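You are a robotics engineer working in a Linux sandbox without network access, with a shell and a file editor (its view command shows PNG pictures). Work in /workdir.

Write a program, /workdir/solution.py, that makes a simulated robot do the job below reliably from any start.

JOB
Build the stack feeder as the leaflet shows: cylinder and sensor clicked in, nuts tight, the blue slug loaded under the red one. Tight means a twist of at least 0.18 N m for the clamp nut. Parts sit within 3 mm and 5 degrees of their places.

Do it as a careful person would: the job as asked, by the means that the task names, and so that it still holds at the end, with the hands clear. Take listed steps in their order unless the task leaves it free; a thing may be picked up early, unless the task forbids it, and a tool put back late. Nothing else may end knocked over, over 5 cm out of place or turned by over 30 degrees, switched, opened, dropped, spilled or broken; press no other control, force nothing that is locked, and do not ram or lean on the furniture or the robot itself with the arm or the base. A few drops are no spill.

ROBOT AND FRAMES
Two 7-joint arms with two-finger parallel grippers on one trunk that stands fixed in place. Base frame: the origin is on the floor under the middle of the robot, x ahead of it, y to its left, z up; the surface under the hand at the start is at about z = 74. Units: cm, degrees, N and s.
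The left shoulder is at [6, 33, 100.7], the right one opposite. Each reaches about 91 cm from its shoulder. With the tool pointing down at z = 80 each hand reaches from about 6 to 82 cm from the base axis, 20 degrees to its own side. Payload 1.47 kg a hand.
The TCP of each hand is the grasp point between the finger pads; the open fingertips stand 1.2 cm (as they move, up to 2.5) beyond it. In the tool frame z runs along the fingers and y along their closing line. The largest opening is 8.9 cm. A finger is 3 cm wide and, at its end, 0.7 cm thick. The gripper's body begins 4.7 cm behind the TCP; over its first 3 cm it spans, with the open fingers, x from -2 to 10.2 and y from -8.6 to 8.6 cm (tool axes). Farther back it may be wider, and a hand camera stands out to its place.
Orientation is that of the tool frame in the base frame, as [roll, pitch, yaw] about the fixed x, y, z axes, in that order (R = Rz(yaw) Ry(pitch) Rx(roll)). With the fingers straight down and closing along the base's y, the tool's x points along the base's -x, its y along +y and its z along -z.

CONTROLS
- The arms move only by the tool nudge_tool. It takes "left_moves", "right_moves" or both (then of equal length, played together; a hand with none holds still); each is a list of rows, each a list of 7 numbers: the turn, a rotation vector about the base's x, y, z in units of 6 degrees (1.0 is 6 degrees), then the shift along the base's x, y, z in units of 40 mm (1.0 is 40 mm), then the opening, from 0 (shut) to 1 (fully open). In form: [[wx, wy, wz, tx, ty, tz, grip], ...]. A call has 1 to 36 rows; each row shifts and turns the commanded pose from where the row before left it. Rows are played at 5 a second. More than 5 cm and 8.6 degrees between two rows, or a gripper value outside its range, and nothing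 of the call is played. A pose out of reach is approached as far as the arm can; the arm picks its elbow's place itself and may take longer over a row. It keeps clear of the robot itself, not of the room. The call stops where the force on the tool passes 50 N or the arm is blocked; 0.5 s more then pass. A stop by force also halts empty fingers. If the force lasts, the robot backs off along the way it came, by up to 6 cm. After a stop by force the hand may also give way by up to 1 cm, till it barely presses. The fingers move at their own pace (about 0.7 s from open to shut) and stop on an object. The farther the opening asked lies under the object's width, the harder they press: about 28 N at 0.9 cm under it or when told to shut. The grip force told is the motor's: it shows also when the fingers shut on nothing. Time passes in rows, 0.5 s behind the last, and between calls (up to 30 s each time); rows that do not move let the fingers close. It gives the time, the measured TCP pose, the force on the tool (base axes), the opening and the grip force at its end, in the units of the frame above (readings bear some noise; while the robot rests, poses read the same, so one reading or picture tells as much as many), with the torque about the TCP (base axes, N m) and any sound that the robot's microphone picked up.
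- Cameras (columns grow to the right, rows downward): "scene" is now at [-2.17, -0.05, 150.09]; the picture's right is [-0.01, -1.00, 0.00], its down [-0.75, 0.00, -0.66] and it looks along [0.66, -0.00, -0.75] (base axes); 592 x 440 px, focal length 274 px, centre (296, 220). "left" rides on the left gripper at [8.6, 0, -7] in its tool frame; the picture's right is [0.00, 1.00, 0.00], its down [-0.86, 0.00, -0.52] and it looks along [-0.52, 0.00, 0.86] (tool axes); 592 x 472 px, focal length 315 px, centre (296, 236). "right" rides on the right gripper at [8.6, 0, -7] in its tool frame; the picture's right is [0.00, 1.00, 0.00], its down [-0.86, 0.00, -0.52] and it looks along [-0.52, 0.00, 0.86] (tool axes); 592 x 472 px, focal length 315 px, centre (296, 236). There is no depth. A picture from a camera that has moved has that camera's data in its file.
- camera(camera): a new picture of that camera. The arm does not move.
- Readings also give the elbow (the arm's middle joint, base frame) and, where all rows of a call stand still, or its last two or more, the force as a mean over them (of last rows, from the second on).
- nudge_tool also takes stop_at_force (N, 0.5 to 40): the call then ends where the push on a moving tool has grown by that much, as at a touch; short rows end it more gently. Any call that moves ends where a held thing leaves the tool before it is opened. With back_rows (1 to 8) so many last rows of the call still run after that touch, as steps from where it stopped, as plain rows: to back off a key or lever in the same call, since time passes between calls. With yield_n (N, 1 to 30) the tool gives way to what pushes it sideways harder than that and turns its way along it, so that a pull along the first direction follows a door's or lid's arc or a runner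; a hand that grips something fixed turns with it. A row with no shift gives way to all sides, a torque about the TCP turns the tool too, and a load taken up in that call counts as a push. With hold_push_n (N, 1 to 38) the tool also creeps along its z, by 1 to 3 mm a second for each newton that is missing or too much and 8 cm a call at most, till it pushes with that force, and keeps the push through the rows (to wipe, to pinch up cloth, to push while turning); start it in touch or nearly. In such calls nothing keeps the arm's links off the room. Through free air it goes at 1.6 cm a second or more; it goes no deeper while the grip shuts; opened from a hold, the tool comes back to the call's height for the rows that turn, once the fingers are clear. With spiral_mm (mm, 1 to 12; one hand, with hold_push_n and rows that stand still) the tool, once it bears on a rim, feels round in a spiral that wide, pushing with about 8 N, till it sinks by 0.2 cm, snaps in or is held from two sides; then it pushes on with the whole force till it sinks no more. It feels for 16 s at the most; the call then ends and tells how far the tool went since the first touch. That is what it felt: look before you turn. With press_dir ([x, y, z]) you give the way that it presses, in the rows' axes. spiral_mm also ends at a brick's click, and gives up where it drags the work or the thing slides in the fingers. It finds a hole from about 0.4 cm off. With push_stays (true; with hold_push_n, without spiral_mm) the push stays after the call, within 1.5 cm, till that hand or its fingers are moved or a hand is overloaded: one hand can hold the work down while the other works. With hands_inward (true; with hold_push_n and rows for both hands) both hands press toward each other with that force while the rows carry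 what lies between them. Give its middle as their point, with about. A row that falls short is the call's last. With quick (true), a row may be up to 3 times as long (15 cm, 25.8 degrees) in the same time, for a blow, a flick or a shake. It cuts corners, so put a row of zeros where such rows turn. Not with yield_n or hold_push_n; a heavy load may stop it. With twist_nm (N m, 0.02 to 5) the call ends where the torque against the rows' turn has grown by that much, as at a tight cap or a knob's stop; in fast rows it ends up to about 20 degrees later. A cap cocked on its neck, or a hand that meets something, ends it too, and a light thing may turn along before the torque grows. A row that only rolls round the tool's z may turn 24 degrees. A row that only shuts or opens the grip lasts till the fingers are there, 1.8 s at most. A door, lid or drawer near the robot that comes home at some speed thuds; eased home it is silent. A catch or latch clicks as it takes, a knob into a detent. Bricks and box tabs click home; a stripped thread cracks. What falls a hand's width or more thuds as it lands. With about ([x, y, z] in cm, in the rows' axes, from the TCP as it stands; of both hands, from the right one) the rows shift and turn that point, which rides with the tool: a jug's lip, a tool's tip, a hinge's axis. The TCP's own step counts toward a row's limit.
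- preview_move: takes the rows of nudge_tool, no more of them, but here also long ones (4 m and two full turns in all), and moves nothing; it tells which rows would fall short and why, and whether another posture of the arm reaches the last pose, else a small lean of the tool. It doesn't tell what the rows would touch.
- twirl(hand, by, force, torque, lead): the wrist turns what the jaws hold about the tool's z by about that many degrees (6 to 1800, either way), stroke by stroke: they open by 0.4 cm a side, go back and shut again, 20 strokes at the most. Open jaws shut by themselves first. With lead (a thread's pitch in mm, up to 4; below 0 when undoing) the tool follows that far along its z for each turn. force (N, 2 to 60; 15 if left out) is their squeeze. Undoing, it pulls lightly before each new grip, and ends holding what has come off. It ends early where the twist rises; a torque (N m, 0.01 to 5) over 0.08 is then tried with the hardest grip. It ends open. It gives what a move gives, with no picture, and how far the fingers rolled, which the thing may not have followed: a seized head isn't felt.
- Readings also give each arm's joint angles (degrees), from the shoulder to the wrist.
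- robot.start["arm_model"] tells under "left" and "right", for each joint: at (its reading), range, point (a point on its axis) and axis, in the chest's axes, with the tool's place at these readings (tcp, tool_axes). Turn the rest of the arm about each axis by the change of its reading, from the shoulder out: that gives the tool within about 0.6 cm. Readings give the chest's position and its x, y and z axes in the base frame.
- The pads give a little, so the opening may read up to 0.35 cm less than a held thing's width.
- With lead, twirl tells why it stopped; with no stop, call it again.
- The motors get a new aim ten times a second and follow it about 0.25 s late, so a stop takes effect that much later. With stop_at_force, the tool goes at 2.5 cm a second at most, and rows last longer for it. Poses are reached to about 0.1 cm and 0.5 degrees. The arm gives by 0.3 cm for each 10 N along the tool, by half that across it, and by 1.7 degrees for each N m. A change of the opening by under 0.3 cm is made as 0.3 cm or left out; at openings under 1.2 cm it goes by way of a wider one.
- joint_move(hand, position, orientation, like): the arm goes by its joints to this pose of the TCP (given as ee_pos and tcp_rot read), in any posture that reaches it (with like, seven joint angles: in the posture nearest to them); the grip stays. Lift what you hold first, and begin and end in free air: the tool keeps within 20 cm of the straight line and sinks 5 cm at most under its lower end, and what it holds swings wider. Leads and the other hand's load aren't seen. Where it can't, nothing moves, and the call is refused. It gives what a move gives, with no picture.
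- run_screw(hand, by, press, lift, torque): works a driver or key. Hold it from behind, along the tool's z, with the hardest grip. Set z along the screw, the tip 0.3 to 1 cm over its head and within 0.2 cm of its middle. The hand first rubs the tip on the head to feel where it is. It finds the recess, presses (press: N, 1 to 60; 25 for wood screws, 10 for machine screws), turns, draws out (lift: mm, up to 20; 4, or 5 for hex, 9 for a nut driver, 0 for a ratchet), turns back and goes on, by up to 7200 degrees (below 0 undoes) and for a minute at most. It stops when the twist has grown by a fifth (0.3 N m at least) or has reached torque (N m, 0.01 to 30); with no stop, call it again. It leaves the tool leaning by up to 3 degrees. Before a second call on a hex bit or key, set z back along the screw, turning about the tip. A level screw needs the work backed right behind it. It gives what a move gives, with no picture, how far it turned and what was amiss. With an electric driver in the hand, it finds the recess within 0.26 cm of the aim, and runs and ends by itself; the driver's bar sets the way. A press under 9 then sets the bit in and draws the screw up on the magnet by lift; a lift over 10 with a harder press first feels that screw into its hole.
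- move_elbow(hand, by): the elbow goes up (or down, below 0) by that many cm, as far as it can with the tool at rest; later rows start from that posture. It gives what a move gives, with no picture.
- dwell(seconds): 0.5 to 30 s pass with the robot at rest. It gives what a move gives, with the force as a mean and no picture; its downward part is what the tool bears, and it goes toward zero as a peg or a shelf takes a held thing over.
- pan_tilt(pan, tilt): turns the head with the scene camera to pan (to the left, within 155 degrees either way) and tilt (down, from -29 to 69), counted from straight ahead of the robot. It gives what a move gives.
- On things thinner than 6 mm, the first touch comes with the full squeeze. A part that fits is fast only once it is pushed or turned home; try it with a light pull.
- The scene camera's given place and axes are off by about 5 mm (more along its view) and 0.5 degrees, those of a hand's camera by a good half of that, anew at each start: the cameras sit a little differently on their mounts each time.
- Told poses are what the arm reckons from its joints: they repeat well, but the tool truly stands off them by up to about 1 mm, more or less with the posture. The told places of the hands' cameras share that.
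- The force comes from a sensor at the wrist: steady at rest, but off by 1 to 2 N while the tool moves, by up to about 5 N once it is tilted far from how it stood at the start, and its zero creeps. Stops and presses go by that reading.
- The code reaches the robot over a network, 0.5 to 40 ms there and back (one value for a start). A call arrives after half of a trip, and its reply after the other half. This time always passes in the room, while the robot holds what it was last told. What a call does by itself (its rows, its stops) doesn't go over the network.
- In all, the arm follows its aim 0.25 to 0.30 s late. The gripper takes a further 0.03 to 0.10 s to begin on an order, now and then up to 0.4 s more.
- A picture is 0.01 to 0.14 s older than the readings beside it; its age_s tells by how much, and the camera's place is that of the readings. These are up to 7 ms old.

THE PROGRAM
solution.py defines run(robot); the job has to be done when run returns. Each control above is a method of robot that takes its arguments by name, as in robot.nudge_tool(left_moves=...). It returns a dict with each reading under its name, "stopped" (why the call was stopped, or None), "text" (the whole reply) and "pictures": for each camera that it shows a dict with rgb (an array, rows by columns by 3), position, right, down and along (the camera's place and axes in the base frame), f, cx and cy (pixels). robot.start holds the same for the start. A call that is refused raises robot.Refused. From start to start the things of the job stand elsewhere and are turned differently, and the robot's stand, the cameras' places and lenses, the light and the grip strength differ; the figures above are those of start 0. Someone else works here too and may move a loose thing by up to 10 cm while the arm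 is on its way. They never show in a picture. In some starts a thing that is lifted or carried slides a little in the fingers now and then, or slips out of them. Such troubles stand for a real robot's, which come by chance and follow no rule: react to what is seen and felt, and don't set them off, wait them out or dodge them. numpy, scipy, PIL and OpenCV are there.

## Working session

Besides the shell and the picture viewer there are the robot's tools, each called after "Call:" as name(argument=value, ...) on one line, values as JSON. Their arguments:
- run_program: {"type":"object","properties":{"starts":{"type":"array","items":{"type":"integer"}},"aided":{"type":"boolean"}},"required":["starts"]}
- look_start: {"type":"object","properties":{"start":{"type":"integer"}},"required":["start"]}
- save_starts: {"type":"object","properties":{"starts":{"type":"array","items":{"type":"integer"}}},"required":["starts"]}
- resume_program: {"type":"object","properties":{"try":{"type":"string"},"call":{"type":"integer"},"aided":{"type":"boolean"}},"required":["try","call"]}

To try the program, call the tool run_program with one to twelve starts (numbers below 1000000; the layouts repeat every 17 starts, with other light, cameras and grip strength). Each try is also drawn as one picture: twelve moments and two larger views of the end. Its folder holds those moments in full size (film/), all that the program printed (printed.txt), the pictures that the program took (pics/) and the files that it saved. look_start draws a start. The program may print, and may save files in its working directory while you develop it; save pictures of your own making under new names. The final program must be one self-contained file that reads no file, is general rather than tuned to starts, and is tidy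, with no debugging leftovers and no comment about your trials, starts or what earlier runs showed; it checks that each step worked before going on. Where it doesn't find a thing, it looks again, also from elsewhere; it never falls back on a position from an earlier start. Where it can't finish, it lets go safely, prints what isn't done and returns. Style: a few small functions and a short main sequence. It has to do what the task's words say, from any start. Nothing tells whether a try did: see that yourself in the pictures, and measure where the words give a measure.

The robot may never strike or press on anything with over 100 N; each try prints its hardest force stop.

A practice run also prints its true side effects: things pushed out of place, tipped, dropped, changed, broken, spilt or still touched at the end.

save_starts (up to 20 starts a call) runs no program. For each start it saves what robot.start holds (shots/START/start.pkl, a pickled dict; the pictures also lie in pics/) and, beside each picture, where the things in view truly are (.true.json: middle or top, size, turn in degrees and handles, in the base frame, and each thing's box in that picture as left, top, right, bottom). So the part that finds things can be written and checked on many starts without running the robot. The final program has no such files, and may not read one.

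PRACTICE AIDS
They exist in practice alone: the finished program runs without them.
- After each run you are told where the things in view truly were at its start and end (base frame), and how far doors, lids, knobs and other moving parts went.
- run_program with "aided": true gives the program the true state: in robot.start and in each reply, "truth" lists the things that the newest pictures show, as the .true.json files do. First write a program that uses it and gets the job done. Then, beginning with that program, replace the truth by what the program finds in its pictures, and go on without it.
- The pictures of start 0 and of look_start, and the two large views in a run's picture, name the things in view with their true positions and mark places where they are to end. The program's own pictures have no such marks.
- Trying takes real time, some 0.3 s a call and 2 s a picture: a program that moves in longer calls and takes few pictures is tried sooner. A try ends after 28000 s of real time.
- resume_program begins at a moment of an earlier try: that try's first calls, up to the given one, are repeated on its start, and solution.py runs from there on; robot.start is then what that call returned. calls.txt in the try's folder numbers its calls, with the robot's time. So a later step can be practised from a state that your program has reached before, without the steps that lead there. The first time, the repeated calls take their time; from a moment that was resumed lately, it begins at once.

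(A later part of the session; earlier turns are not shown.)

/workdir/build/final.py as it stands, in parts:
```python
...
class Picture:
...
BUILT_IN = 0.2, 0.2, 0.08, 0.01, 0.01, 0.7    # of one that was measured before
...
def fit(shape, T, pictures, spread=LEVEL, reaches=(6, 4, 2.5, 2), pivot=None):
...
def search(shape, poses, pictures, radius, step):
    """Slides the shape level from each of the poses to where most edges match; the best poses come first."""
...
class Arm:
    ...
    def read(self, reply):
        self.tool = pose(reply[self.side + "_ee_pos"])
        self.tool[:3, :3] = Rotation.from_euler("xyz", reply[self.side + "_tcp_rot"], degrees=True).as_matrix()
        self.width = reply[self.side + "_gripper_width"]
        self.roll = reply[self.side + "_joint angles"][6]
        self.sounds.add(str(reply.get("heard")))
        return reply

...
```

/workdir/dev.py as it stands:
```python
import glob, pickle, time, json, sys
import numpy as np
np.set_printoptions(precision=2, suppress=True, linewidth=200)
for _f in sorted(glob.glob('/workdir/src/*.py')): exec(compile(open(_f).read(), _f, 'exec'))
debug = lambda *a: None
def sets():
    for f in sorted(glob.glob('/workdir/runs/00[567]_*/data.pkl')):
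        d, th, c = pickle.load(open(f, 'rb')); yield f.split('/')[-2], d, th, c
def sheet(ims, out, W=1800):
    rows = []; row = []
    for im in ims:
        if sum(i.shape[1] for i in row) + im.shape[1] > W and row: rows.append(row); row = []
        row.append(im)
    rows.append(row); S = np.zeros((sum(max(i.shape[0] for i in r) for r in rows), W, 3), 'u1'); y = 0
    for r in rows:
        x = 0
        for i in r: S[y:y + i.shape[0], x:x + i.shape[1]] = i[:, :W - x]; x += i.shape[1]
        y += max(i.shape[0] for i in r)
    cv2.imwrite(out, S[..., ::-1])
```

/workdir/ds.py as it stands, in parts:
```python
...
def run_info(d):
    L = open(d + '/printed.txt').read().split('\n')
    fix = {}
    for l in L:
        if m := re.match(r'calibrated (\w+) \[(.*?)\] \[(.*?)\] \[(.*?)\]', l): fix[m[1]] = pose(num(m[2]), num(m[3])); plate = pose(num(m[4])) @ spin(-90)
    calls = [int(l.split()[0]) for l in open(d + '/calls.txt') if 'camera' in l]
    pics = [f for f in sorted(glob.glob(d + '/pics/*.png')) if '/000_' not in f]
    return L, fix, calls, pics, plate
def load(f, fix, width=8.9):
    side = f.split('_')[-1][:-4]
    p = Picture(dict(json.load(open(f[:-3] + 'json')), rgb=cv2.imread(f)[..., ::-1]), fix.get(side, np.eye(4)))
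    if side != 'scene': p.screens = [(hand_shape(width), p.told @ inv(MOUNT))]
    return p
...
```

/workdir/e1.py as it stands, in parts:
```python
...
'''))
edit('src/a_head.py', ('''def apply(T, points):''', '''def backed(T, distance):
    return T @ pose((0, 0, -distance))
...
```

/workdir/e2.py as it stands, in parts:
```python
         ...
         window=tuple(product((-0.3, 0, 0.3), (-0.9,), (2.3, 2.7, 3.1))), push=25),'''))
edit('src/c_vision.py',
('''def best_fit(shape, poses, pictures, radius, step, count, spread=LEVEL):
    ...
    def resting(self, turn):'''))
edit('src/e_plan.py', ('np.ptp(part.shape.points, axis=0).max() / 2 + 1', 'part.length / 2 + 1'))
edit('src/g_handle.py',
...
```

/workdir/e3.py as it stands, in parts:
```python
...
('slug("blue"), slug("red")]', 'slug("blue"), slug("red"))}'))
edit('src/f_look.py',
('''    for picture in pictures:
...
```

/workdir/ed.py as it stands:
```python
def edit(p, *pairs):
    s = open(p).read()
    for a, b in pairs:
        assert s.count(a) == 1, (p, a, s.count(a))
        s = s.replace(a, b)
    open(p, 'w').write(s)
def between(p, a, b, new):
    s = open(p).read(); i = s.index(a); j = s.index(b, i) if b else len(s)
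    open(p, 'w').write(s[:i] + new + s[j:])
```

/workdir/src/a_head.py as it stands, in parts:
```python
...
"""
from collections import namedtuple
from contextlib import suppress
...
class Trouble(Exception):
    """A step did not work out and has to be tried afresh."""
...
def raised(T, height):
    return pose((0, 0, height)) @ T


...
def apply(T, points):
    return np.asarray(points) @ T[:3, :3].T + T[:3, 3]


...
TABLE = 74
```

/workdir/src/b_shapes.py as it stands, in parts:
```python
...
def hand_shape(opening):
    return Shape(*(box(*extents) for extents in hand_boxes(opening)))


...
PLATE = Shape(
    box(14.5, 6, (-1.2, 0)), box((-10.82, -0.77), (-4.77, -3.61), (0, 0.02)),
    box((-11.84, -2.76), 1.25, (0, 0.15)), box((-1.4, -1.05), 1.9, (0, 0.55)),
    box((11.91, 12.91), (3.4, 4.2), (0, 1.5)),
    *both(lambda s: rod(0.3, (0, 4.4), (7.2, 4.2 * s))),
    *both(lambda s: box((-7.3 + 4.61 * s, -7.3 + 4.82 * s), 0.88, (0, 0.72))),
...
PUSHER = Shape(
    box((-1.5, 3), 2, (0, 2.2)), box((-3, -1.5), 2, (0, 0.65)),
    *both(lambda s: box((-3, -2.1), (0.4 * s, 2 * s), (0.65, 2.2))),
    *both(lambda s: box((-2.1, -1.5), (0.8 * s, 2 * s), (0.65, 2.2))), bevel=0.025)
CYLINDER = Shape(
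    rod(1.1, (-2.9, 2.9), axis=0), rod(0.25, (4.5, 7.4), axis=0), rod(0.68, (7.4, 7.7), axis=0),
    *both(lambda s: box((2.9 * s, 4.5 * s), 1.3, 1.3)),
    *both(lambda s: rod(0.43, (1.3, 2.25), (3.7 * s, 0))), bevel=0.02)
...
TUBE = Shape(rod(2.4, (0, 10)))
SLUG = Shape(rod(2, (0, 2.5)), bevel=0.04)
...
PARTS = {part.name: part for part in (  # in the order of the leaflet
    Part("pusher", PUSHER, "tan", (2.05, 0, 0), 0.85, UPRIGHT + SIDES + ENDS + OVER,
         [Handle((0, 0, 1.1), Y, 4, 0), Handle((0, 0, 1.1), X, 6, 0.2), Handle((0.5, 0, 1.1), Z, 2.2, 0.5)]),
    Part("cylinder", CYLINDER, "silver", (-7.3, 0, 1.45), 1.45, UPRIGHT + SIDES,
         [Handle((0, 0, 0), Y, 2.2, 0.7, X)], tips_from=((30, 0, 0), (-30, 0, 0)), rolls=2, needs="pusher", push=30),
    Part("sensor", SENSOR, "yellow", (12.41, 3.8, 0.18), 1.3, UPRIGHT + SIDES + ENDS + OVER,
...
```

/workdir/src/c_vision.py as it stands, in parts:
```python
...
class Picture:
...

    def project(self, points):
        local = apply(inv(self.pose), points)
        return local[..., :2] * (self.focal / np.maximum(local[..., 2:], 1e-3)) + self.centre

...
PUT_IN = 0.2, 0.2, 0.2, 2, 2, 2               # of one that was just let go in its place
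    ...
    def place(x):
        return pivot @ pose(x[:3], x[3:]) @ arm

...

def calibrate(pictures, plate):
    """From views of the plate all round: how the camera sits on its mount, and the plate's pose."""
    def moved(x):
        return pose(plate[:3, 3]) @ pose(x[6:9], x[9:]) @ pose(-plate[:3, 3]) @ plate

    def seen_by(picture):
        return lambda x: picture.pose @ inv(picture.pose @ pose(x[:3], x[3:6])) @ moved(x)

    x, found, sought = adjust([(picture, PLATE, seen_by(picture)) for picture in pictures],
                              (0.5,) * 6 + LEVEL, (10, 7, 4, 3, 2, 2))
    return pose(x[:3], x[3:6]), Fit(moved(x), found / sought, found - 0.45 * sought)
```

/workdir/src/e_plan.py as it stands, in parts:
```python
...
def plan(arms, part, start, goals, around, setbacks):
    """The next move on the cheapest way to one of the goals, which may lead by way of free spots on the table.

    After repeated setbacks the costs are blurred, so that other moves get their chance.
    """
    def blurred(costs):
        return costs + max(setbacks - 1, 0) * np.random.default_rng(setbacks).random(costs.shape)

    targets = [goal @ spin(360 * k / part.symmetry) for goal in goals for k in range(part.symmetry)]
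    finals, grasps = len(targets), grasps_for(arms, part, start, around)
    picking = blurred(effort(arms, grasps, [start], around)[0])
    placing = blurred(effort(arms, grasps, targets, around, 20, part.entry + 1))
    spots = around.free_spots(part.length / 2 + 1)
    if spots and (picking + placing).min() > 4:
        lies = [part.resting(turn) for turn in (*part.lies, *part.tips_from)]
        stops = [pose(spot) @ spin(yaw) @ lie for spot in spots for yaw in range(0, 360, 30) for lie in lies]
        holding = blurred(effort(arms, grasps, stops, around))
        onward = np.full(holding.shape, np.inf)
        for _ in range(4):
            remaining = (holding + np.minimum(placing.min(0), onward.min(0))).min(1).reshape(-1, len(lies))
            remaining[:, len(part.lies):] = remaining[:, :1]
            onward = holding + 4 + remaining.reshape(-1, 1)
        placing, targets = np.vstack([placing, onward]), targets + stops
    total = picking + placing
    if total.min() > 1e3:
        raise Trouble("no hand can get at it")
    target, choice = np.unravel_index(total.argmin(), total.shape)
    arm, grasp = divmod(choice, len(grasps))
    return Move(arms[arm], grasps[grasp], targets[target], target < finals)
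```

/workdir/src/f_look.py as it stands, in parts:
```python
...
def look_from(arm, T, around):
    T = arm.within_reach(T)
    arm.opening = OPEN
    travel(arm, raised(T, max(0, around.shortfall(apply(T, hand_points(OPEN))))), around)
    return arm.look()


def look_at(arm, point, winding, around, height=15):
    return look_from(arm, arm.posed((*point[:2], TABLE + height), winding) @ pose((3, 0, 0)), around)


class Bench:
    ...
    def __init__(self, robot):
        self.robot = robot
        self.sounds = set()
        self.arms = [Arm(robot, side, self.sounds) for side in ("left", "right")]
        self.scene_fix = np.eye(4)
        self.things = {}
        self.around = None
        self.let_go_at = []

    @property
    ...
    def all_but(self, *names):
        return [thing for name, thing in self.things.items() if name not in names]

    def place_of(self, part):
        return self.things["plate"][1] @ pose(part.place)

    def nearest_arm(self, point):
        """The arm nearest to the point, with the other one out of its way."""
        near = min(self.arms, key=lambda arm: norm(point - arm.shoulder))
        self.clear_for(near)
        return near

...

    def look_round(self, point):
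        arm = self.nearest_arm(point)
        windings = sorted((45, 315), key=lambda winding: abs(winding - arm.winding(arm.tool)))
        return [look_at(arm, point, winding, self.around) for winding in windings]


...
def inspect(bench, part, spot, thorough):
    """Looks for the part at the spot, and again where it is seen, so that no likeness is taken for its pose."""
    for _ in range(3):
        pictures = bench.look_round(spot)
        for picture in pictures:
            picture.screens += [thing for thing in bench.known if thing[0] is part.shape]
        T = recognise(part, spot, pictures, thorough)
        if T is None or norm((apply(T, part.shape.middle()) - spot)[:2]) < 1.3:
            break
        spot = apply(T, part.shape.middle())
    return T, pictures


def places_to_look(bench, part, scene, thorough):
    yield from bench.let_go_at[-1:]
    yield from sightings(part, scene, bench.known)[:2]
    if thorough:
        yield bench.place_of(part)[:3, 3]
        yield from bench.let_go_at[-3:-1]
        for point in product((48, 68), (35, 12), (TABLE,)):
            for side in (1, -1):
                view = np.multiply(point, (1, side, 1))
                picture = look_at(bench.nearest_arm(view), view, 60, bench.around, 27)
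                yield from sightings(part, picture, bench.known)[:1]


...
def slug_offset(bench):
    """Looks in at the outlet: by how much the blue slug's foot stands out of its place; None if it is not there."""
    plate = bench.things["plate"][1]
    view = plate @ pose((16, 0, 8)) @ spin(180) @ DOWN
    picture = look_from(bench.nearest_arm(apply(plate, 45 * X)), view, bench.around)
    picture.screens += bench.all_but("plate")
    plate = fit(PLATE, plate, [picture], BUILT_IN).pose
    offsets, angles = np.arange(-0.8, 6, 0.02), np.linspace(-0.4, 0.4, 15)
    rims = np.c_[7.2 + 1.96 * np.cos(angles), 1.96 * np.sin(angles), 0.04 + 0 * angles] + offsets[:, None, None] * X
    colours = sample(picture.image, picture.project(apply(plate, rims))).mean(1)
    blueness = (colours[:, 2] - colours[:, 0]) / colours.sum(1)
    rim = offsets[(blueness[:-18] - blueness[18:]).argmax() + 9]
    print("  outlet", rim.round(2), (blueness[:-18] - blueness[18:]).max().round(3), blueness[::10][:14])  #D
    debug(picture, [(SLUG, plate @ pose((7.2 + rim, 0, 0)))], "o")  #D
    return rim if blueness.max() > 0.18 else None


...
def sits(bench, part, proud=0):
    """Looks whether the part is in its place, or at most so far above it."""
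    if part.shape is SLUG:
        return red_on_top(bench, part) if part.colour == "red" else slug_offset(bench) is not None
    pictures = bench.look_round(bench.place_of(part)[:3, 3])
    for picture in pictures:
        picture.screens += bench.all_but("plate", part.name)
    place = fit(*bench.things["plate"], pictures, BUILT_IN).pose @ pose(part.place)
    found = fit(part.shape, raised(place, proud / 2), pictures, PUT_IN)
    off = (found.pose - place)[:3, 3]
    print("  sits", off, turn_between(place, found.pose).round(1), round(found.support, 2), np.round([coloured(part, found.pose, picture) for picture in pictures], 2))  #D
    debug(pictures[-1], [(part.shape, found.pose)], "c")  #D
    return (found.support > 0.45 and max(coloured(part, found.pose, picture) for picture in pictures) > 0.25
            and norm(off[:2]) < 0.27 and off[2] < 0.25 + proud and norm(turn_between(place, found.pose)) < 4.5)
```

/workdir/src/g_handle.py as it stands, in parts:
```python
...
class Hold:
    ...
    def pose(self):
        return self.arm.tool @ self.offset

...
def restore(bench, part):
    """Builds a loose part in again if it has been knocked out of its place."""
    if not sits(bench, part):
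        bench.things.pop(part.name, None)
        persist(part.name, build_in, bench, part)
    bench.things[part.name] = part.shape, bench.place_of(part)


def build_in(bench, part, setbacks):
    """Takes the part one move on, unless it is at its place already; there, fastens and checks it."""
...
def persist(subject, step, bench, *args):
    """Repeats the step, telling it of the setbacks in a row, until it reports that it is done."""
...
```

```bash
cd /workdir && cat src/g_handle.py; cat x_dev.py; cat x_v.py; cat t_need.py
```

```text
# ---------------------------------------------------------------- handling

class Hold:
    """A part in the fingers of an arm."""

    def __init__(self, arm, part, grasp):
        self.arm, self.part, self.grasp = arm, part, grasp
        self.offset = inv(grasp.tool)

    @property
    def pose(self):
        return self.arm.tool @ self.offset

    @property
    def firm(self):
        return self.arm.opening == 0 and -0.5 < self.arm.width - self.grasp.width < 0.3

    def tool_for(self, T):
        return T @ inv(self.offset)

    def height_over(self, T):
        return self.pose[2, 3] - T[2, 3]

    def measure(self):
        """Looks whether the part has slid in the fingers, and returns the picture."""
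        picture = self.arm.look()
        if not self.firm:
            raise Trouble("it has slipped out of the fingers")
        pivot = self.arm.tool @ pose(apply(self.offset, self.grasp.middle))
        rolling = np.array((0, 0, 0, self.part.rolls, 0, 0))
        found = fit(self.part.shape, self.pose, [picture], STEADY + rolling, (10, 6, 4, 2.5, 2), pivot)
        steady = found  #D
        best = found.support + 0.08
        for x, z, pitch in product((-0.5, 0, 0.5), (-0.5, 0, 0.5, 1, 1.5), (-24, -12, 0, 12, 24)):
            T = pivot @ pose((x, 0, z), (0, pitch, 0)) @ inv(pivot) @ self.pose
            slid = fit(self.part.shape, T, [picture], (SWUNG if pitch else SLID) + rolling, (10, 6, 4, 2.5, 2), pivot)
            sideways = norm((slid.pose @ inv(self.pose) @ pivot - pivot)[:2, 3])
            likely = slid.support - 0.15 * sideways - 0.12 * bool(pitch)
            if likely > best:
                found, best = slid, likely
        for one in (steady, found)[:1 + (found is not steady)]:  #D
            change = inv(pivot) @ one.pose @ inv(self.pose) @ pivot  #D
            print("  in hand" if one is steady else " SLID", change[:3, 3], turn_between(np.eye(4), change).round(1), round(one.support, 2), end="")  #D
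        keep(self, picture)  #D
        self.offset = inv(self.arm.tool) @ found.pose
        print("", truth_of(self.part, self.pose))  #D
        debug(picture, [(self.part.shape, self.pose)])  #D
        picture.screens.append((self.part.shape, self.pose))
        return picture

    def release(self):
        self.arm.grip(self.grasp.width + GAP)
        self.arm.back_off(3.5)


def pick(bench, hold, start):
    arm, part = hold.arm, hold.part
    bench.clear_for(arm)
    arm.opening = hold.grasp.width + GAP
    travel(arm, backed(hold.tool_for(start), 4), bench.around.including(part.shape, start))
    picture = arm.look()
    found = fit(part.shape, start, [picture], (0.2, 0.2, 0.001, 0.01, 0.01, 2))
    print("  before grasp", (found.pose - start)[:3, 3], turn_between(start, found.pose).round(1), round(found.support, 2), truth_of(part, found.pose))  #D
    debug(picture, [(part.shape, found.pose)])  #D
    if found.support < 0.42:
        raise Trouble("it has been moved")
    target = hold.tool_for(found.pose)
    arm.ease(backed(target, 3))
    if arm.touches(target, 5, 0.3):
        raise Trouble("the fingers met something")
    arm.grip(0)
    hold.offset = pose((inv(arm.tool) @ target)[:3, 3] * (1, 0, 1)) @ hold.offset
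    print("  gripped", arm.width, (inv(arm.tool) @ target)[:3, 3], turn_between(arm.tool, target).round(1))  #D
    if not hold.firm:
        raise Trouble("the fingers missed it")


def carry(bench, hold, target):
    """Takes the part to the target, with room below in case it slides down in the fingers."""
    hold.arm.go(raised(hold.arm.tool, 2), step=0.7)
    travel(hold.arm, hold.tool_for(target), bench.around, apply(raised(hold.offset, 1), hold.part.shape.points[::5]))


def set_down(bench, hold, target):
    carry(bench, hold, raised(target, 1.8))
    hold.measure()
    hold.arm.ease(hold.tool_for(raised(target, 0.8)))
    hold.arm.lower(hold.tool_for(raised(target, -1)), 2.5, 0.08)
    print("  set down", (hold.pose - target)[:3, 3])  #D


def line_up(bench, hold, target):
    """Brings the part over its place, as the hand's camera sees both, and returns that place."""
    part = hold.part
    shape, base = bench.things[part.base]
    seat = inv(base) @ target
    carry(bench, hold, raised(target, part.entry + 1.2))
    for _ in range(4):
        picture = hold.measure()
        picture.screens += bench.all_but(part.base)
        found = fit(shape, base, [picture], BUILT_IN, pivot=pose(target[:3, 3]))
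        debug(picture, [(shape, found.pose)], "b")  #D
        if found.support < 0.45:
            raise Trouble(f"the {part.base} is not where it was")
        target = found.pose @ seat
        miss = (target - hold.pose)[:3, 3]
        print("  base", (target - base @ seat)[:3, 3], turn_between(base, found.pose).round(2), round(found.support, 2), "miss", miss, turn_between(hold.pose, target).round(1))  #D
        if norm(miss[:2]) < 0.12 and norm(turn_between(hold.pose, target)) < 1 and -miss[2] < part.entry + 0.8:
            break
        hold.arm.ease(hold.tool_for(raised(target, part.entry + 0.5)))
    return target


def insert(bench, hold, target):
    """Lowers the part into its place, feeling for the way in where it bears on a rim."""
    part, arm = hold.part, hold.arm
    bench.sounds.clear()
    for reach in (2, 3, 4):
        target = line_up(bench, hold, target)
        arm.lower(hold.tool_for(raised(target, -part.overtravel)))
        print("  lowered", (hold.pose - target)[:3, 3])  #D
        if hold.firm and (part.push or hold.height_over(target) > part.thread + 0.22):
            arm.press(part.push or 8, spiral_mm=reach)
            print("  pressed", (hold.pose - target)[:3, 3])  #D
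        if not hold.firm:
            raise Trouble("it has slipped out of the fingers")
        if bench.clicked or hold.height_over(target) < (0.25 if part.push else part.thread + 0.4):
            return
    raise Trouble("it does not go in")


def click_in(bench, part):
    """Presses on the part with shut fingers, which bear more force than a grip does."""
    place = bench.place_of(part)
    above = place[:3, 3] + (part.shape.points[:, 2].max() + finger_length(0) + 0.5) * Z
    arm = bench.nearest_arm(above)
    target = arm.within_reach(arm.posed(above, 180), margin=0.6)
    arm.grip(0)
    travel(arm, target, bench.around.including(part.shape, place))
    if arm.touches(raised(target, -2)):
        arm.press(34)
    arm.back_off(5)
    if not bench.clicked:
        raise Trouble("it does not click in")


def start_thread(hold):
    """Turns the nut so far that it cannot fall off its stud."""
    arm, axis = hold.arm, pose(hold.pose[:3, 3])
    arm.press(4, [arm.within_reach(axis @ spin(-angle) @ inv(axis) @ arm.tool) for angle in range(0, 40, 5)])


def tighten(bench, nut):
    grip = bench.place_of(nut)[:3, 3] + (2.2 + finger_length(2.6)) * Z
    arm = bench.nearest_arm(grip)
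    arm.opening = 2.6 + GAP
    target = arm.within_reach(arm.posed(grip, 180), margin=0.4)
    travel(arm, target, bench.around.including(NUT, raised(bench.place_of(nut), 1)))
    try:
        for _ in range(8):
            reply = arm.call("twirl", hand=arm.side, by=1800, lead=1, torque=0.28)
            print("  twirled", arm.tool[:3, 3] - grip, lean_of(arm.tool), arm.roll, arm.winding(arm.tool), arm.width)  #D
            arm.unwind()
            print("  unwound", arm.tool[:3, 3] - grip, lean_of(arm.tool), arm.roll, arm.winding(arm.tool), arm.width)  #D
            if "torque asked for" in (reply["stopped"] or ""):
                return
            if "hold nothing" in (reply["stopped"] or ""):
                break
            arm.go(target)
        raise Trouble("it does not get tight")
    finally:
        arm.go(backed(arm.tool, 3.5), step=0.7)


def push_slug(bench, offset):
    """Reaches in at the outlet with shut fingers and pushes the lower slug back by the offset."""
    plate = bench.things["plate"][1]
    arm = bench.nearest_arm(apply(plate, 45 * X))
    tips = [plate @ pose((9.43, 0, 0.8), (0, 235, 0)) @ spin(side) for side in (90, -90)]
    pushed = backed(min(tips, key=lambda T: abs(arm.winding(T) - 180)), finger_length(0))
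    clear = pose(plate[:3, 0] * (offset + 1.5)) @ pushed
    arm.grip(0)
    travel(arm, clear, bench.around)
    for _ in range(3):
        if arm.touches(pushed) or norm((pushed - arm.tool)[:3, 3]) < 0.08:
            break
        print("  pushed", (inv(plate) @ (arm.tool - pushed))[:3, 3])  #D
    print("  pushed", (inv(plate) @ (arm.tool - pushed))[:3, 3])  #D
    arm.go(raised(clear, 0.5), step=0.7)


def centre_slug(bench, allowed):
    """The lower slug may bounce toward the outlet when a slug lands; puts it back under the tube."""
    for pushes in range(4):
        offset = slug_offset(bench)
        if offset is None:
            break
        if offset < allowed + 0.03 * pushes:
            return
        push_slug(bench, offset)
    raise Trouble("the lower slug does not stay under the tube")


# ---------------------------------------------------------------- the job

def move_on(bench, part, setbacks, aside=False):
    """Takes the part one move nearer to its place, or to a free spot; tells whether it is there."""
    start = find(bench, part, thorough=setbacks > 0)
    goals = [pose(spot) for spot in bench.around.free_spots(4)] if aside else [bench.place_of(part)]
    arm, grasp, target, final = plan(bench.arms, part, start, goals, bench.around, setbacks)
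    print("plan", part.name, arm.side, final, grasp.width, "pick lean", lean_of(start @ grasp.tool).round(), arm.winding(start @ grasp.tool).round(), "place lean", lean_of(target @ grasp.tool).round(), arm.winding(target @ grasp.tool).round(), target[:3, 3].round(1), turn_between(np.eye(4), target).round())  #D
    hold = Hold(arm, part, grasp)
    try:
        pick(bench, hold, start)
        (insert if final and not aside else set_down)(bench, hold, target)
        if final and part.thread:
            start_thread(hold)
    except Trouble:
        if hold.firm:
            set_down(bench, hold, start)
        raise
    finally:
        if arm.opening == 0:
            bench.let_go_at.append(apply(hold.pose, part.shape.middle()))
            bench.around = bench.around.including(part.shape, hold.pose)
        hold.release()
    return final


def restore(bench, part):
    """Builds a loose part in again if it has been knocked out of its place."""
    if not sits(bench, part):
        bench.things.pop(part.name, None)
        persist(part.name, build_in, bench, part)
    bench.things[part.name] = part.shape, bench.place_of(part)


def build_in(bench, part, setbacks):
    """Takes the part one move on, unless it is at its place already; there, fastens and checks it."""
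    if part.needs and setbacks > 1:
        restore(bench, PARTS[part.needs])
    near = any(norm((spot - bench.place_of(part)[:3, 3])[:2]) < 8 for spot in bench.let_go_at)
    take_out = part.push and not bench.clicked and setbacks % 2 == 0
    there = setbacks and near and not take_out and sits(bench, part, part.thread)
    if not there and not move_on(bench, part, setbacks):
        return False
    if part.push and not bench.clicked:
        click_in(bench, part)
    if part.thread:
        tighten(bench, part)
    if not sits(bench, part):
        raise Trouble("it does not sit in its place")
    if part.shape is SLUG:
        centre_slug(bench, 0.2 if part.colour == "red" else 0.8)
    else:
        bench.things[part.name] = part.shape, bench.place_of(part)
    return True


def make_room(bench, setbacks):
    """Sets the tall tube aside if it stands where the fingers have to turn the nuts."""
    studs = [bench.place_of(part)[:3, 3] for part in PARTS.values() if part.thread]
    spots = sightings(PARTS["tube"], bench.scan(), bench.known)[:1]
    if any(norm((spot - stud)[:2]) < 10 for spot in spots for stud in studs):
        return move_on(bench, PARTS["tube"], setbacks, aside=True)
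    return True


def persist(subject, step, bench, *args):
    """Repeats the step, telling it of the setbacks in a row, until it reports that it is done."""
    setbacks = 0
    bench.let_go_at.clear()
    for _ in range(20):
        try:
            if step(bench, *args, setbacks):
                return
            setbacks = 0
        except Trouble as trouble:
            print("TROUBLE", trouble, COUNT)  #D
            print(f"Setback with the {subject}: {trouble}.")
            setbacks += 1
            if setbacks > 6:
                raise
    raise Trouble("it takes too many moves")


def run(robot):
    bench, remaining = Bench(robot), list(PARTS)
    try:
        persist("base plate", survey, bench)
        with suppress(Trouble):
            persist("tube", make_room, bench)
        for name, part in PARTS.items():
            print("=====", name, COUNT)  #D
            persist(name, build_in, bench, part)
            remaining.remove(name)
        print("The stack feeder is built.")
    except Trouble as trouble:
        print(f"Giving up: {trouble}. Not done: {', '.join(remaining)}.")
    with suppress(Trouble):
        bench.withdraw(*bench.arms)

import pickle, time, traceback
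np.set_printoptions(precision=2, suppress=True, linewidth=200)
COUNT, KEPT, LAST = [0], [], {}
def debug(picture, things, tag=''):
    im = np.clip(picture.image * 200, 0, 255).astype('u1')
    im = cv2.resize(im, None, fx=2, fy=2, interpolation=cv2.INTER_CUBIC)
    for shape, T in things:
        for p in picture.outline(shape, T)[1]: cv2.circle(im, tuple(np.round((p * 2 + .5) * 8).astype(int)), 8, (255, 0, 255), -1, cv2.LINE_AA, 3)
    cv2.imwrite('dbg_%03d%s.jpg' % (COUNT[0], tag), im[..., ::-1])
def keep(hold, picture):
    pickle.dump(dict(shot=LAST['shot'], fix=hold.arm.camera_fix, tool=hold.arm.tool, width=hold.arm.width, part=hold.part.name, offset=hold.offset, grasp=tuple(hold.grasp), truth=LAST.get('truth')), open('hold_%03d.pkl' % COUNT[0], 'wb'))
TN = {'pusher': 'feed pusher', 'cylinder': 'feed cylinder', 'sensor': 'light sensor', 'bridge': 'tube bridge', 'near nut': 'clamp nut', 'far nut': 'clamp nut', 'tube': 'stack tube', 'blue slug': 'test slug', 'red slug': 'test slug'}
def truth_of(part, T):
    t = LAST.get('truth')
    if not t: return ''
    if isinstance(t, dict): t = t.get('things', [])
    mid = apply(T, part.shape.middle())
    c = [x for x in t if x['name'] == TN[part.name]]
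    if not c: return 'truth -'
    c = min(c, key=lambda x: norm(mid - x['centre']))
    return 'truth %s tilt %s/%.0f' % (np.array(c['centre']) - mid, c['tilt'], np.degrees(np.arccos(np.clip(T[2, 2], -1, 1))))
class Spy:
    def __init__(self, robot): self.robot = robot; self.start = robot.start; self.Refused = robot.Refused
    def __getattr__(self, name):
        def call(**kw):
            COUNT[0] += 1
            try: r = getattr(self.robot, name)(**kw)
            except self.Refused as e: print('    REFUSED', COUNT, name, e); raise
            if name == 'camera': LAST['shot'] = {k: v for k, v in r['pictures'][kw['camera']].items()}; LAST['truth'] = r.get('truth')
            lines = [l[:230] for l in r['text'].split('\n') if not l.startswith(('left_', 'right_', 't:', 'chest', 'head')) and l.strip()]
            if lines and name != 'camera' and lines not in (['done'], ['ok']):
                print('    [%d t=%s %s %s] %s' % (COUNT[0], r.get('t'), name, {k: v for k, v in kw.items() if k in ('stop_at_force', 'hold_push_n', 'spiral_mm')} or '', ' | '.join(lines)))
            return r
        return call
main = run
def run(robot):
    try: main(Spy(robot))
    except Exception: print(traceback.format_exc())
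    print(' ' * 2400 + '.')
def main(robot):
    bench = Bench(robot)
    persist("base plate", survey, bench)
    persist("tube", make_room, bench)
    for name, part in PARTS.items():
        print("=====", name, COUNT)
        if name == 'pusher': part.place = (2.85, 0, 0)
        persist(name, build_in, bench, part)
        if name == 'pusher':
            part.place = (2.05, 0, 0); bench.things[name] = part.shape, bench.place_of(part)
        if name == 'tube':
            kept = bench.things.pop(name)
            move_on(bench, part, 1, aside=True)
            bench.things[name] = kept
    print("The stack feeder is built.")
    bench.withdraw(*bench.arms)
from ds import *
rows = []
for d in sorted(glob.glob('runs/03[58]*') + glob.glob('runs/04[027]*')):
    try: L, fix, calls, pics, plate = run_info(d)
    except Exception: continue
    out = []
    for f in sorted(glob.glob(d + '/hold_*.pkl'), key=lambda f: int(f.split('_')[-1][:-4])):
        h = pickle.load(open(f, 'rb'))
        T = h['tool'] @ h['offset']
        if h['part'] != 'cylinder' or norm((T - plate @ pose((-7.3, 0, 3.7)))[:3, 3]) > 1.5: continue
        p = Picture(h['shot'], h['fix']); base = [(hand_shape(round(h['width'], 1)), h['tool']), (CYLINDER, T)]
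        P = plate @ pose((2.05, 0, 0))
        p.screens = base + [(PUSHER, P)]; a = fit(PLATE, plate, [p], BUILT_IN, pivot=pose(T[:3, 3]))
        p.screens = base + [(PLATE, plate)]; b = fit(PUSHER, a.pose @ pose((2.05, 0, 0)), [p], BUILT_IN, (10, 6, 4, 2.5, 2))
        out.append('%.2f/%.2f' % ((inv(a.pose) @ b.pose)[0, 3] - 2.05, b.support))
    print(d[5:], *out[:6])
```

```bash
cd /workdir && cat > t_need2.py <<'EOF'
from ds import *
rows = []
for d in sorted(glob.glob('runs/03[58]*') + glob.glob('runs/04[027]*')):
    try: L, fix, calls, pics, plate = run_info(d)
    except Exception: continue
    out = []
    for f in sorted(glob.glob(d + '/hold_*.pkl'), key=lambda f: int(f.split('_')[-1][:-4])):
        h = pickle.load(open(f, 'rb'))
        T = h['tool'] @ h['offset']
        if h['part'] != 'cylinder' or norm((T - plate @ pose((-7.3, 0, 3.7)))[:3, 3]) > 1.5: continue
        p = Picture(h['shot'], h['fix']); base = [(hand_shape(round(h['width'], 1)), h['tool']), (CYLINDER, T)]
        P = plate @ pose((2.05, 0, 0))
        p.screens = base + [(PUSHER, P)]; a = fit(PLATE, plate, [p], BUILT_IN, pivot=pose(T[:3, 3]))
        p.screens = base + [(PLATE, plate)]
        fits = [fit(PUSHER, a.pose @ pose((2.05 + dx, 0, 0)), [p], BUILT_IN) for dx in np.arange(-0.3, 2, 0.3)]
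        b = max(fits, key=lambda f: f.score)
        out.append('%.2f/%.2f' % ((inv(a.pose) @ b.pose)[0, 3] - 2.05, b.support))
    print(d[5:], *out[:6])
EOF
cat ds.py | head -40; time python t_need2.py
```

```text
from dev import *
import re, os
num = lambda s: np.array(s.split(), float)
MOUNT = pose((8.6, 0, -7)); MOUNT[:3, :3] = Rotation.from_matrix(np.c_[(0, 1, 0), (-0.857, 0, -0.515), (-0.515, 0, 0.857)]).as_matrix()
BY = PARTS
def run_info(d):
    L = open(d + '/printed.txt').read().split('\n')
    fix = {}
    for l in L:
        if m := re.match(r'calibrated (\w+) \[(.*?)\] \[(.*?)\] \[(.*?)\]', l): fix[m[1]] = pose(num(m[2]), num(m[3])); plate = pose(num(m[4])) @ spin(-90)
    calls = [int(l.split()[0]) for l in open(d + '/calls.txt') if 'camera' in l]
    pics = [f for f in sorted(glob.glob(d + '/pics/*.png')) if '/000_' not in f]
    return L, fix, calls, pics, plate
def load(f, fix, width=8.9):
    side = f.split('_')[-1][:-4]
    p = Picture(dict(json.load(open(f[:-3] + 'json')), rgb=cv2.imread(f)[..., ::-1]), fix.get(side, np.eye(4)))
    if side != 'scene': p.screens = [(hand_shape(width), p.told @ inv(MOUNT))]
    return p
def recognitions(*patterns):
    for d in sorted(sum((glob.glob(f'runs/{a}*') for a in patterns), [])):
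        L, fix, calls, pics, plate = run_info(d)
        ids = sorted(int(re.search(r'dbg_(\d+)r', f)[1]) for f in glob.glob(d + '/dbg_*r.jpg'))
        recs, last = [], None
        for l in L:
            if m := re.match(r'recognised ([a-z ]+) \[(.*?)\] \[(.*?)\] \[(.*?)\] ([\d.]+)', l):
                if last == (m[1], m[2]) and prev.startswith('recognised'): recs.pop()
                recs.append((m[1], num(m[2]), pose(num(m[3]), num(m[4])), float(m[5]))); last = (m[1], m[2])
            if not l.startswith('    '): prev = l
        if len(recs) != len(ids): print('mismatch', d, len(recs), len(ids)); continue
        for i, (name, spot, T, sup) in zip(ids, recs):
            k = int(np.abs(np.array(calls) - i).argmin())
            yield d[5:], i, BY[name], spot, T, sup, (lambda k=k, pics=pics, fix=fix: [load(f, fix) for f in pics[k - 1:k + 1]])
def draw(p, shape, T, size=110, z=3):
    im = np.clip(p.image * 200, 0, 255).astype('u1')
    c = np.clip(p.project(apply(T, shape.middle())), 0, 600).astype(int)
    im = np.pad(im, ((size, 2 * size + 200), (size, 2 * size), (0, 0)))[c[1] + size // 2:c[1] + size // 2 + size, c[0] + size // 2:c[0] + size // 2 + size]
    im = cv2.resize(im, None, fx=z, fy=z, interpolation=cv2.INTER_CUBIC)
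    for u in p.outline(shape, T)[1] - c + size // 2: cv2.circle(im, tuple(((u * z + (z - 1) / 2) * 16).astype(int)), 12, (255, 0, 255), -1, cv2.LINE_AA, 4)
    return im
035_start60 0.03/0.92 -0.03/0.99 -0.06/0.92 -0.19/0.99 -0.17/0.99 -0.16/0.99
035_start61 0.00/0.85 0.01/0.83
035_start62 0.01/0.89 0.01/0.88
035_start63 -0.03/0.82 -0.02/0.79
035_start64 -0.10/0.81 -0.05/0.79
035_start65 -0.12/0.82 -0.08/0.87
035_start66 0.20/0.89 0.20/0.87
035_start67 -0.00/0.84 0.00/0.85
038_start61 -0.00/0.88 0.00/0.86
038_start62 0.01/0.86 -0.13/0.89
038_start68 -0.10/0.92 0.00/0.89
038_start70 -0.07/0.76 -0.05/0.85
038_start71 -0.11/0.89 0.04/0.90
038_start72 -0.04/0.93 -0.16/0.99
038_start73 0.07/0.92 -0.04/0.97 -0.14/0.90 -0.15/0.93
038_start74 0.05/0.89 0.05/0.85
038_start75 -0.08/0.74 -0.05/0.75
038_start76 -0.09/0.75 -0.04/0.75
038_start77 0.02/0.91 -0.06/0.89
038_start86 -0.06/0.88 -0.05/0.91
040_start100 0.00/0.87 -0.08/0.71
040_start101 -0.02/0.86 -0.01/0.83
040_start102 -0.14/0.99 -0.14/0.84
040_start103 -0.11/0.83 -0.10/0.85 -0.11/0.88 -0.12/0.86
040_start104 -0.07/0.81 -0.03/0.85
040_start105 -0.11/0.99 -0.09/0.96
040_start106 -0.06/0.95 -0.06/0.98 -0.13/0.88 -0.14/0.98
040_start107 -0.10/0.97 -0.01/0.87
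040_start108 -0.06/0.90 -0.10/0.80
040_start109 -0.08/0.80 -0.05/0.85
040_start110 0.07/0.84 0.08/0.87
040_start111 -0.11/0.97 -0.09/0.98
042_start112 0.00/0.91 0.00/0.86
042_start119 0.01/0.94 -0.11/0.96
042_start120 -0.01/0.89 -0.00/0.85
047_start100 0.79/0.85 0.80/0.86 0.76/0.76 0.76/0.80 0.76/0.93 0.73/0.99
047_start105 0.60/0.99 0.60/0.98 0.72/0.88 0.73/0.86 1.07/0.88 1.09/0.87
047_start110 0.81/0.90 0.82/0.90 0.84/0.88 0.86/0.89 0.81/0.85 0.81/0.89
real	0m11.308s
user	0m11.326s
sys	0m0.160s
```

```bash
cd /workdir && cat ed.py && cp -r src build/src_before_need && python - <<'EOF'
from ed import *
import inspect
print(inspect.signature(edit), inspect.signature(between))
EOF
cat > t_need3.py <<'EOF'
from ds import *
def fit_near(shape, T, pictures, spread):
    starts = T, search(shape, [T], pictures, 2, 0.1)[0]
    return max((fit(shape, start, pictures, spread) for start in starts), key=lambda found: found.score)
for d in sorted(glob.glob('runs/03[58]*') + glob.glob('runs/04[027]*')):
    try: L, fix, calls, pics, plate = run_info(d)
    except Exception: continue
    out = []
    for f in sorted(glob.glob(d + '/hold_*.pkl'), key=lambda f: int(f.split('_')[-1][:-4])):
        h = pickle.load(open(f, 'rb'))
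        T = h['tool'] @ h['offset']
        if h['part'] != 'cylinder' or norm((T - plate @ pose((-7.3, 0, 3.7)))[:3, 3]) > 1.5: continue
        p = Picture(h['shot'], h['fix']); base = [(hand_shape(round(h['width'], 1)), h['tool']), (CYLINDER, T)]
        P = plate @ pose((2.05, 0, 0))
        p.screens = base + [(PUSHER, P)]; a = fit(PLATE, plate, [p], BUILT_IN, pivot=pose(T[:3, 3]))
        b = fit_near(PUSHER, a.pose @ pose((2.05, 0, 0)), [p], BUILT_IN) if 0 else None
        p.screens = base
        b = fit_near(PUSHER, a.pose @ pose((2.05, 0, 0)), [p], BUILT_IN)
        o = (inv(a.pose) @ b.pose)[:3, 3] - (2.05, 0, 0)
        out.append('%.2f,%.2f/%.2f' % (o[0], o[1], b.support))
    print(d[5:], *out[:6])
EOF
time python t_need3.py
```

```text
def edit(p, *pairs):
    s = open(p).read()
    for a, b in pairs:
        assert s.count(a) == 1, (p, a, s.count(a))
        s = s.replace(a, b)
    open(p, 'w').write(s)
def between(p, a, b, new):
    s = open(p).read(); i = s.index(a); j = s.index(b, i) if b else len(s)
    open(p, 'w').write(s[:i] + new + s[j:])
(p, *pairs) (p, a, b, new)
035_start60 0.03,0.00/0.92 -0.03,0.01/0.99 -0.10,-0.08/0.92 -0.09,-0.07/0.98 -0.11,-0.06/0.99 -0.10,-0.06/0.98
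035_start61 0.00,0.01/0.85 0.01,0.01/0.83
035_start62 0.01,0.05/0.89 0.01,0.05/0.88
035_start63 -0.03,0.02/0.82 -0.02,0.03/0.79
035_start64 -0.04,0.02/0.75 -0.05,0.02/0.79
035_start65 -0.12,0.03/0.82 -0.08,0.04/0.87
035_start66 0.20,-0.02/0.90 0.13,-0.02/0.79
035_start67 -0.00,-0.03/0.84 0.00,-0.03/0.85
038_start61 -0.00,0.04/0.88 0.00,0.05/0.86
038_start62 0.01,0.04/0.86 -0.03,0.03/0.86
038_start68 -0.01,0.04/0.92 0.03,0.06/0.86
038_start70 -0.06,0.06/0.76 -0.05,0.06/0.85
038_start71 -0.05,-0.06/0.89 -0.09,-0.07/0.90
038_start72 -0.04,-0.01/0.93 -0.10,-0.03/0.99
038_start73 0.10,0.03/0.92 0.04,0.04/0.95 -0.04,0.05/0.90 -0.08,0.04/0.93
038_start74 0.05,0.04/0.89 0.05,0.05/0.85
038_start75 -0.08,-0.03/0.73 -0.05,-0.03/0.75
038_start76 -0.09,-0.02/0.75 -0.04,-0.03/0.75
038_start77 0.02,0.00/0.91 0.02,-0.01/0.87
038_start86 -0.06,0.06/0.88 -0.05,0.07/0.91
040_start100 0.00,0.03/0.87 -0.08,0.03/0.71
040_start101 -0.02,0.04/0.86 -0.01,0.04/0.83
040_start102 -0.06,0.02/0.99 -0.04,0.03/0.82
040_start103 -0.11,0.05/0.84 -0.10,0.06/0.85 -0.11,0.02/0.88 -0.12,0.01/0.86
040_start104 -0.07,0.01/0.81 -0.03,0.01/0.85
040_start105 -0.02,0.04/0.97 -0.01,0.05/0.93
040_start106 0.04,0.05/0.93 0.03,0.04/0.96 -0.03,0.05/0.90 -0.04,0.05/0.97
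040_start107 -0.00,0.04/0.98 -0.01,0.06/0.85
040_start108 -0.06,-0.01/0.91 -0.10,-0.01/0.80
040_start109 -0.08,0.03/0.80 -0.05,0.03/0.85
040_start110 0.07,-0.01/0.84 0.07,-0.01/0.87
040_start111 -0.01,-0.01/0.96 -0.01,-0.01/0.98
042_start112 -0.00,0.05/0.91 0.00,0.05/0.86
042_start119 0.01,0.04/0.94 -0.02,0.03/0.96
042_start120 -0.01,0.07/0.89 -0.00,0.07/0.85
047_start100 0.79,0.02/0.85 0.80,0.02/0.86 0.76,-0.02/0.76 0.76,-0.02/0.80 0.82,0.02/0.93 0.81,0.03/0.99
047_start105 0.71,0.02/0.99 0.51,0.03/0.97 0.72,0.02/0.88 0.73,0.01/0.85 1.07,-0.06/0.88 1.09,-0.06/0.87
047_start110 0.81,-0.01/0.90 0.82,-0.01/0.90 0.84,-0.03/0.88 0.86,-0.02/0.89 0.81,0.01/0.85 0.81,0.01/0.90
real	0m20.410s
user	0m19.454s
sys	0m1.092s
```

```bash
cd /workdir && python - <<'EOF'
from ed import *
edit('src/a_head.py', ("from collections import namedtuple", "from collections import defaultdict, namedtuple"))
edit('src/c_vision.py',
 ('''    def project(self, points):
''', '''    def behind(self, screens):
        more = copy(self)
        more.screens = self.screens + screens
        return more

    def project(self, points):
'''),
 ('''def calibrate(pictures, plate):
''', '''def fit_near(shape, T, pictures, spread):
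    """Fits the shape at T and wherever else nearby its edges match, and takes the better fit."""
    starts = T, search(shape, [T], pictures, 2, 0.1)[0]
    return max((fit(shape, start, pictures, spread) for start in starts), key=lambda found: found.score)


def calibrate(pictures, plate):
'''))
edit('src/e_plan.py',
 ('''    After repeated setbacks the costs are blurred, so that other moves get their chance.
''', '''    A part that lies on others goes to the table first. After repeated setbacks the costs are blurred,
    so that other moves get their chance.
'''),
 ('''    if spots and (picking + placing).min() > 4:
''', '''    detour = 20 * (abs(apply(start, part.shape.points)[:, 2].min() - TABLE) > 0.05)
    if spots and (picking + placing).min() + detour > 4:
'''),
 ("np.vstack([placing, onward]), targets + stops", "np.vstack([placing + detour, onward]), targets + stops"))
edit('src/f_look.py',
 ("        self.let_go_at = []\n", "        self.let_go_at = defaultdict(list)\n"),
 ('''        pictures = bench.look_round(spot)
        for picture in pictures:
            picture.screens += [thing for thing in bench.known if thing[0] is part.shape]
''', '''        pictures = bench.look_round(spot, [thing for thing in bench.known if thing[0] is part.shape])
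'''),
 ('''    def look_round(self, point):
''', '''    def look_round(self, point, screens):
'''),
 ("return [look_at(arm, point, winding, self.around) for winding in windings]",
  "return [look_at(arm, point, winding, self.around).behind(screens) for winding in windings]"),
 ("bench.let_go_at[-1:]", "bench.let_go_at[part.name][-1:]"),
 ("bench.let_go_at[-3:-1]", "bench.let_go_at[part.name][-3:-1]"),
 ('''    picture = look_from(bench.nearest_arm(apply(plate, 45 * X)), view, bench.around)
    picture.screens += bench.all_but("plate")
''', '''    picture = look_from(bench.nearest_arm(apply(plate, 45 * X)), view, bench.around).behind(bench.all_but("plate"))
'''),
 ('''    pictures = bench.look_round(bench.place_of(part)[:3, 3])
    for picture in pictures:
        picture.screens += bench.all_but("plate", part.name)
''', '''    pictures = bench.look_round(bench.place_of(part)[:3, 3], bench.all_but("plate", part.name))
'''),
 ("found = fit(part.shape, raised(place, proud / 2), pictures, PUT_IN)", "found = fit_near(part.shape, raised(place, proud / 2), pictures, PUT_IN)"))
edit('src/g_handle.py',
 ('''        picture.screens.append((self.part.shape, self.pose))
        return picture
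''', '''        return picture.behind([(self.part.shape, self.pose)])
'''),
 ('''def line_up(bench, hold, target):
''', '''def confirm(bench, name, shift, picture):
    """Marks a loose part as not built in if the picture shows that it has been knocked out of its place."""
    shape, T = bench.things[name]
    found = fit_near(shape, shift @ T, [picture], BUILT_IN)
    print("  confirm", name, (found.pose - shift @ T)[:3, 3], round(found.support, 2))  #D
    if found.support < 0.45 or norm((found.pose - shift @ T)[:2, 3]) > 0.35:
        del bench.things[name]
        raise Trouble(f"the {name} is no longer in its place")


def line_up(bench, hold, target):
'''),
 ('''        picture.screens += bench.all_but(part.base)
        found = fit(shape, base, [picture], BUILT_IN, pivot=pose(target[:3, 3]))
        debug(picture, [(shape, found.pose)], "b")  #D
        if found.support < 0.45:
            raise Trouble(f"the {part.base} is not where it was")
''', '''        found = fit(shape, base, [picture.behind(bench.all_but(part.base))], BUILT_IN, pivot=pose(target[:3, 3]))
        debug(picture, [(shape, found.pose)], "b")  #D
        if part.needs:
            confirm(bench, part.needs, found.pose @ inv(base), picture)
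        if found.support < 0.45:
            raise Trouble(f"the {part.base} is not where it was")
'''),
 ("bench.let_go_at.append(", "bench.let_go_at[part.name].append("),
 ('''    if part.needs and setbacks > 1:
        restore(bench, PARTS[part.needs])
''', '''    if part.needs and part.needs not in bench.things:
        persist(part.needs, build_in, bench, PARTS[part.needs])
'''),
 ("for spot in bench.let_go_at)", "for spot in bench.let_go_at[part.name])"),
 ("    bench.let_go_at.clear()\n", ""))
between('src/g_handle.py', 'def restore(', 'def build_in(', '')
EOF
cat dev.py | head -20; cat > t_need4.py <<'EOF'
from ds import *
for d in sorted(glob.glob('runs/03[58]*') + glob.glob('runs/04[027]*')):
    try: L, fix, calls, pics, plate = run_info(d)
    except Exception: continue
    out = []
    for f in sorted(glob.glob(d + '/hold_*.pkl'), key=lambda f: int(f.split('_')[-1][:-4])):
        h = pickle.load(open(f, 'rb'))
        T = h['tool'] @ h['offset']
        if 'slug' not in h['part'] or norm((T - plate @ pose((7.2, 0, 14.5)))[:3, 3]) > 2: continue
        p = Picture(h['shot'], h['fix']); p.screens = [(hand_shape(round(h['width'], 1)), h['tool']), (SLUG, T)]
        P = plate @ pose((7.2, 0, 3.5))
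        a = fit(TUBE, P, [p], BUILT_IN, pivot=pose(T[:3, 3]))
        b = fit_near(TUBE, a.pose, [p], BUILT_IN)
        out.append('%.2f/%.2f>%.2f' % (norm((b.pose - a.pose)[:2, 3]), a.support, b.support))
    print(d[5:], *out[:6])
EOF
time python t_need4.py
```

```text
import glob, pickle, time, json, sys
import numpy as np
np.set_printoptions(precision=2, suppress=True, linewidth=200)
for _f in sorted(glob.glob('/workdir/src/*.py')): exec(compile(open(_f).read(), _f, 'exec'))
debug = lambda *a: None
def sets():
    for f in sorted(glob.glob('/workdir/runs/00[567]_*/data.pkl')):
        d, th, c = pickle.load(open(f, 'rb')); yield f.split('/')[-2], d, th, c
def sheet(ims, out, W=1800):
    rows = []; row = []
    for im in ims:
        if sum(i.shape[1] for i in row) + im.shape[1] > W and row: rows.append(row); row = []
        row.append(im)
    rows.append(row); S = np.zeros((sum(max(i.shape[0] for i in r) for r in rows), W, 3), 'u1'); y = 0
    for r in rows:
        x = 0
        for i in r: S[y:y + i.shape[0], x:x + i.shape[1]] = i[:, :W - x]; x += i.shape[1]
        y += max(i.shape[0] for i in r)
    cv2.imwrite(out, S[..., ::-1])
035_start60 0.01/0.81>0.81 0.01/0.78>0.78 0.01/0.84>0.84 0.01/0.82>0.83
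035_start61
035_start62
035_start63 0.01/0.81>0.82 0.01/0.78>0.78 0.00/0.80>0.79 0.00/0.74>0.75
035_start64 0.00/0.80>0.81 0.01/0.78>0.77 0.00/0.78>0.79 0.01/0.78>0.78
035_start65 0.00/0.80>0.80 0.01/0.77>0.77 0.01/0.80>0.80 0.02/0.65>0.65
035_start66 0.00/0.77>0.77 0.00/0.73>0.75 0.00/0.77>0.77 0.01/0.76>0.76
035_start67 0.01/0.77>0.78 0.01/0.73>0.74 0.01/0.72>0.74 0.00/0.71>0.71
038_start61
038_start62 0.01/0.75>0.75 0.01/0.74>0.75 0.00/0.79>0.80 0.01/0.75>0.75
038_start68 0.01/0.76>0.76 0.03/0.64>0.66 0.01/0.77>0.77 0.01/0.75>0.76
038_start70 0.01/0.81>0.81 0.01/0.78>0.78 0.01/0.83>0.84 0.01/0.80>0.80
038_start71 0.01/0.64>0.65 0.02/0.68>0.69 0.01/0.66>0.67 0.02/0.65>0.67
038_start72 0.01/0.80>0.81 0.01/0.78>0.78 0.01/0.78>0.78 0.01/0.76>0.77
038_start73 0.00/0.78>0.77 0.01/0.74>0.75 0.01/0.75>0.75 0.06/0.62>0.63
038_start74 0.00/0.80>0.80 0.00/0.79>0.78 0.01/0.79>0.79 0.01/0.79>0.79
038_start75 0.00/0.80>0.81 0.01/0.78>0.79 0.00/0.81>0.81 0.00/0.75>0.76
038_start76 0.01/0.78>0.78 0.01/0.74>0.75 0.01/0.77>0.78 0.00/0.66>0.71
038_start77 0.00/0.81>0.81 0.01/0.76>0.76 0.00/0.80>0.80 0.00/0.79>0.79
038_start86 0.01/0.78>0.79 0.01/0.77>0.77 0.01/0.82>0.83 0.00/0.79>0.80
040_start100 0.02/0.67>0.67 0.02/0.70>0.71 0.03/0.68>0.78 0.02/0.65>0.66
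040_start101 0.00/0.79>0.79 0.01/0.77>0.76 0.00/0.79>0.79 0.01/0.76>0.77
040_start102 0.01/0.80>0.80 0.01/0.75>0.76 0.00/0.79>0.79 0.01/0.76>0.78
040_start103 0.01/0.79>0.79 0.01/0.78>0.78 0.01/0.79>0.79 0.01/0.76>0.77
040_start104 0.00/0.80>0.80 0.01/0.78>0.78 0.00/0.81>0.81 0.02/0.67>0.68
040_start105 0.01/0.80>0.80 0.01/0.76>0.76 0.00/0.78>0.79 0.02/0.64>0.66
040_start106 0.00/0.80>0.80 0.03/0.67>0.69 0.01/0.77>0.78 0.01/0.75>0.75
040_start107 0.01/0.77>0.78 0.01/0.79>0.79 0.01/0.76>0.77 0.01/0.72>0.74
040_start108 0.01/0.74>0.74 0.00/0.73>0.73 0.01/0.75>0.75 0.01/0.75>0.76
040_start109 0.01/0.77>0.77 0.01/0.70>0.72 0.01/0.78>0.78 0.08/0.62>0.66
040_start110 0.01/0.78>0.78 0.02/0.69>0.70 0.01/0.77>0.77 0.00/0.79>0.79 0.01/0.68>0.69
040_start111 0.01/0.78>0.79 0.01/0.77>0.78 0.01/0.80>0.80 0.01/0.77>0.78
042_start112 0.01/0.77>0.77 0.02/0.75>0.67 0.00/0.77>0.76 0.02/0.65>0.66
042_start119 0.01/0.76>0.76 0.01/0.75>0.76 0.01/0.79>0.79 0.02/0.76>0.76
042_start120 0.01/0.77>0.78 0.01/0.76>0.76 0.01/0.80>0.80 0.01/0.73>0.74
047_start100
047_start105 0.42/0.34>0.37 1.51/0.30>0.32 0.00/0.70>0.70 0.01/0.63>0.64
047_start110 1.60/0.36>0.36 0.00/0.41>0.41 0.00/0.74>0.74 0.01/0.73>0.72
real	0m20.349s
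user	0m19.180s
sys	0m1.316s
```

```bash
cd /workdir && cat src/*.py x_dev.py x_v.py > solution.py && python -c "import ast;ast.parse(open('solution.py').read())" && cat src/*.py | grep -v '#D$' > build/final.py && python lint.py; awk 'length>120' build/final.py
```

```text
long adjust 24
long plan 31
unused def run
137 functions
```

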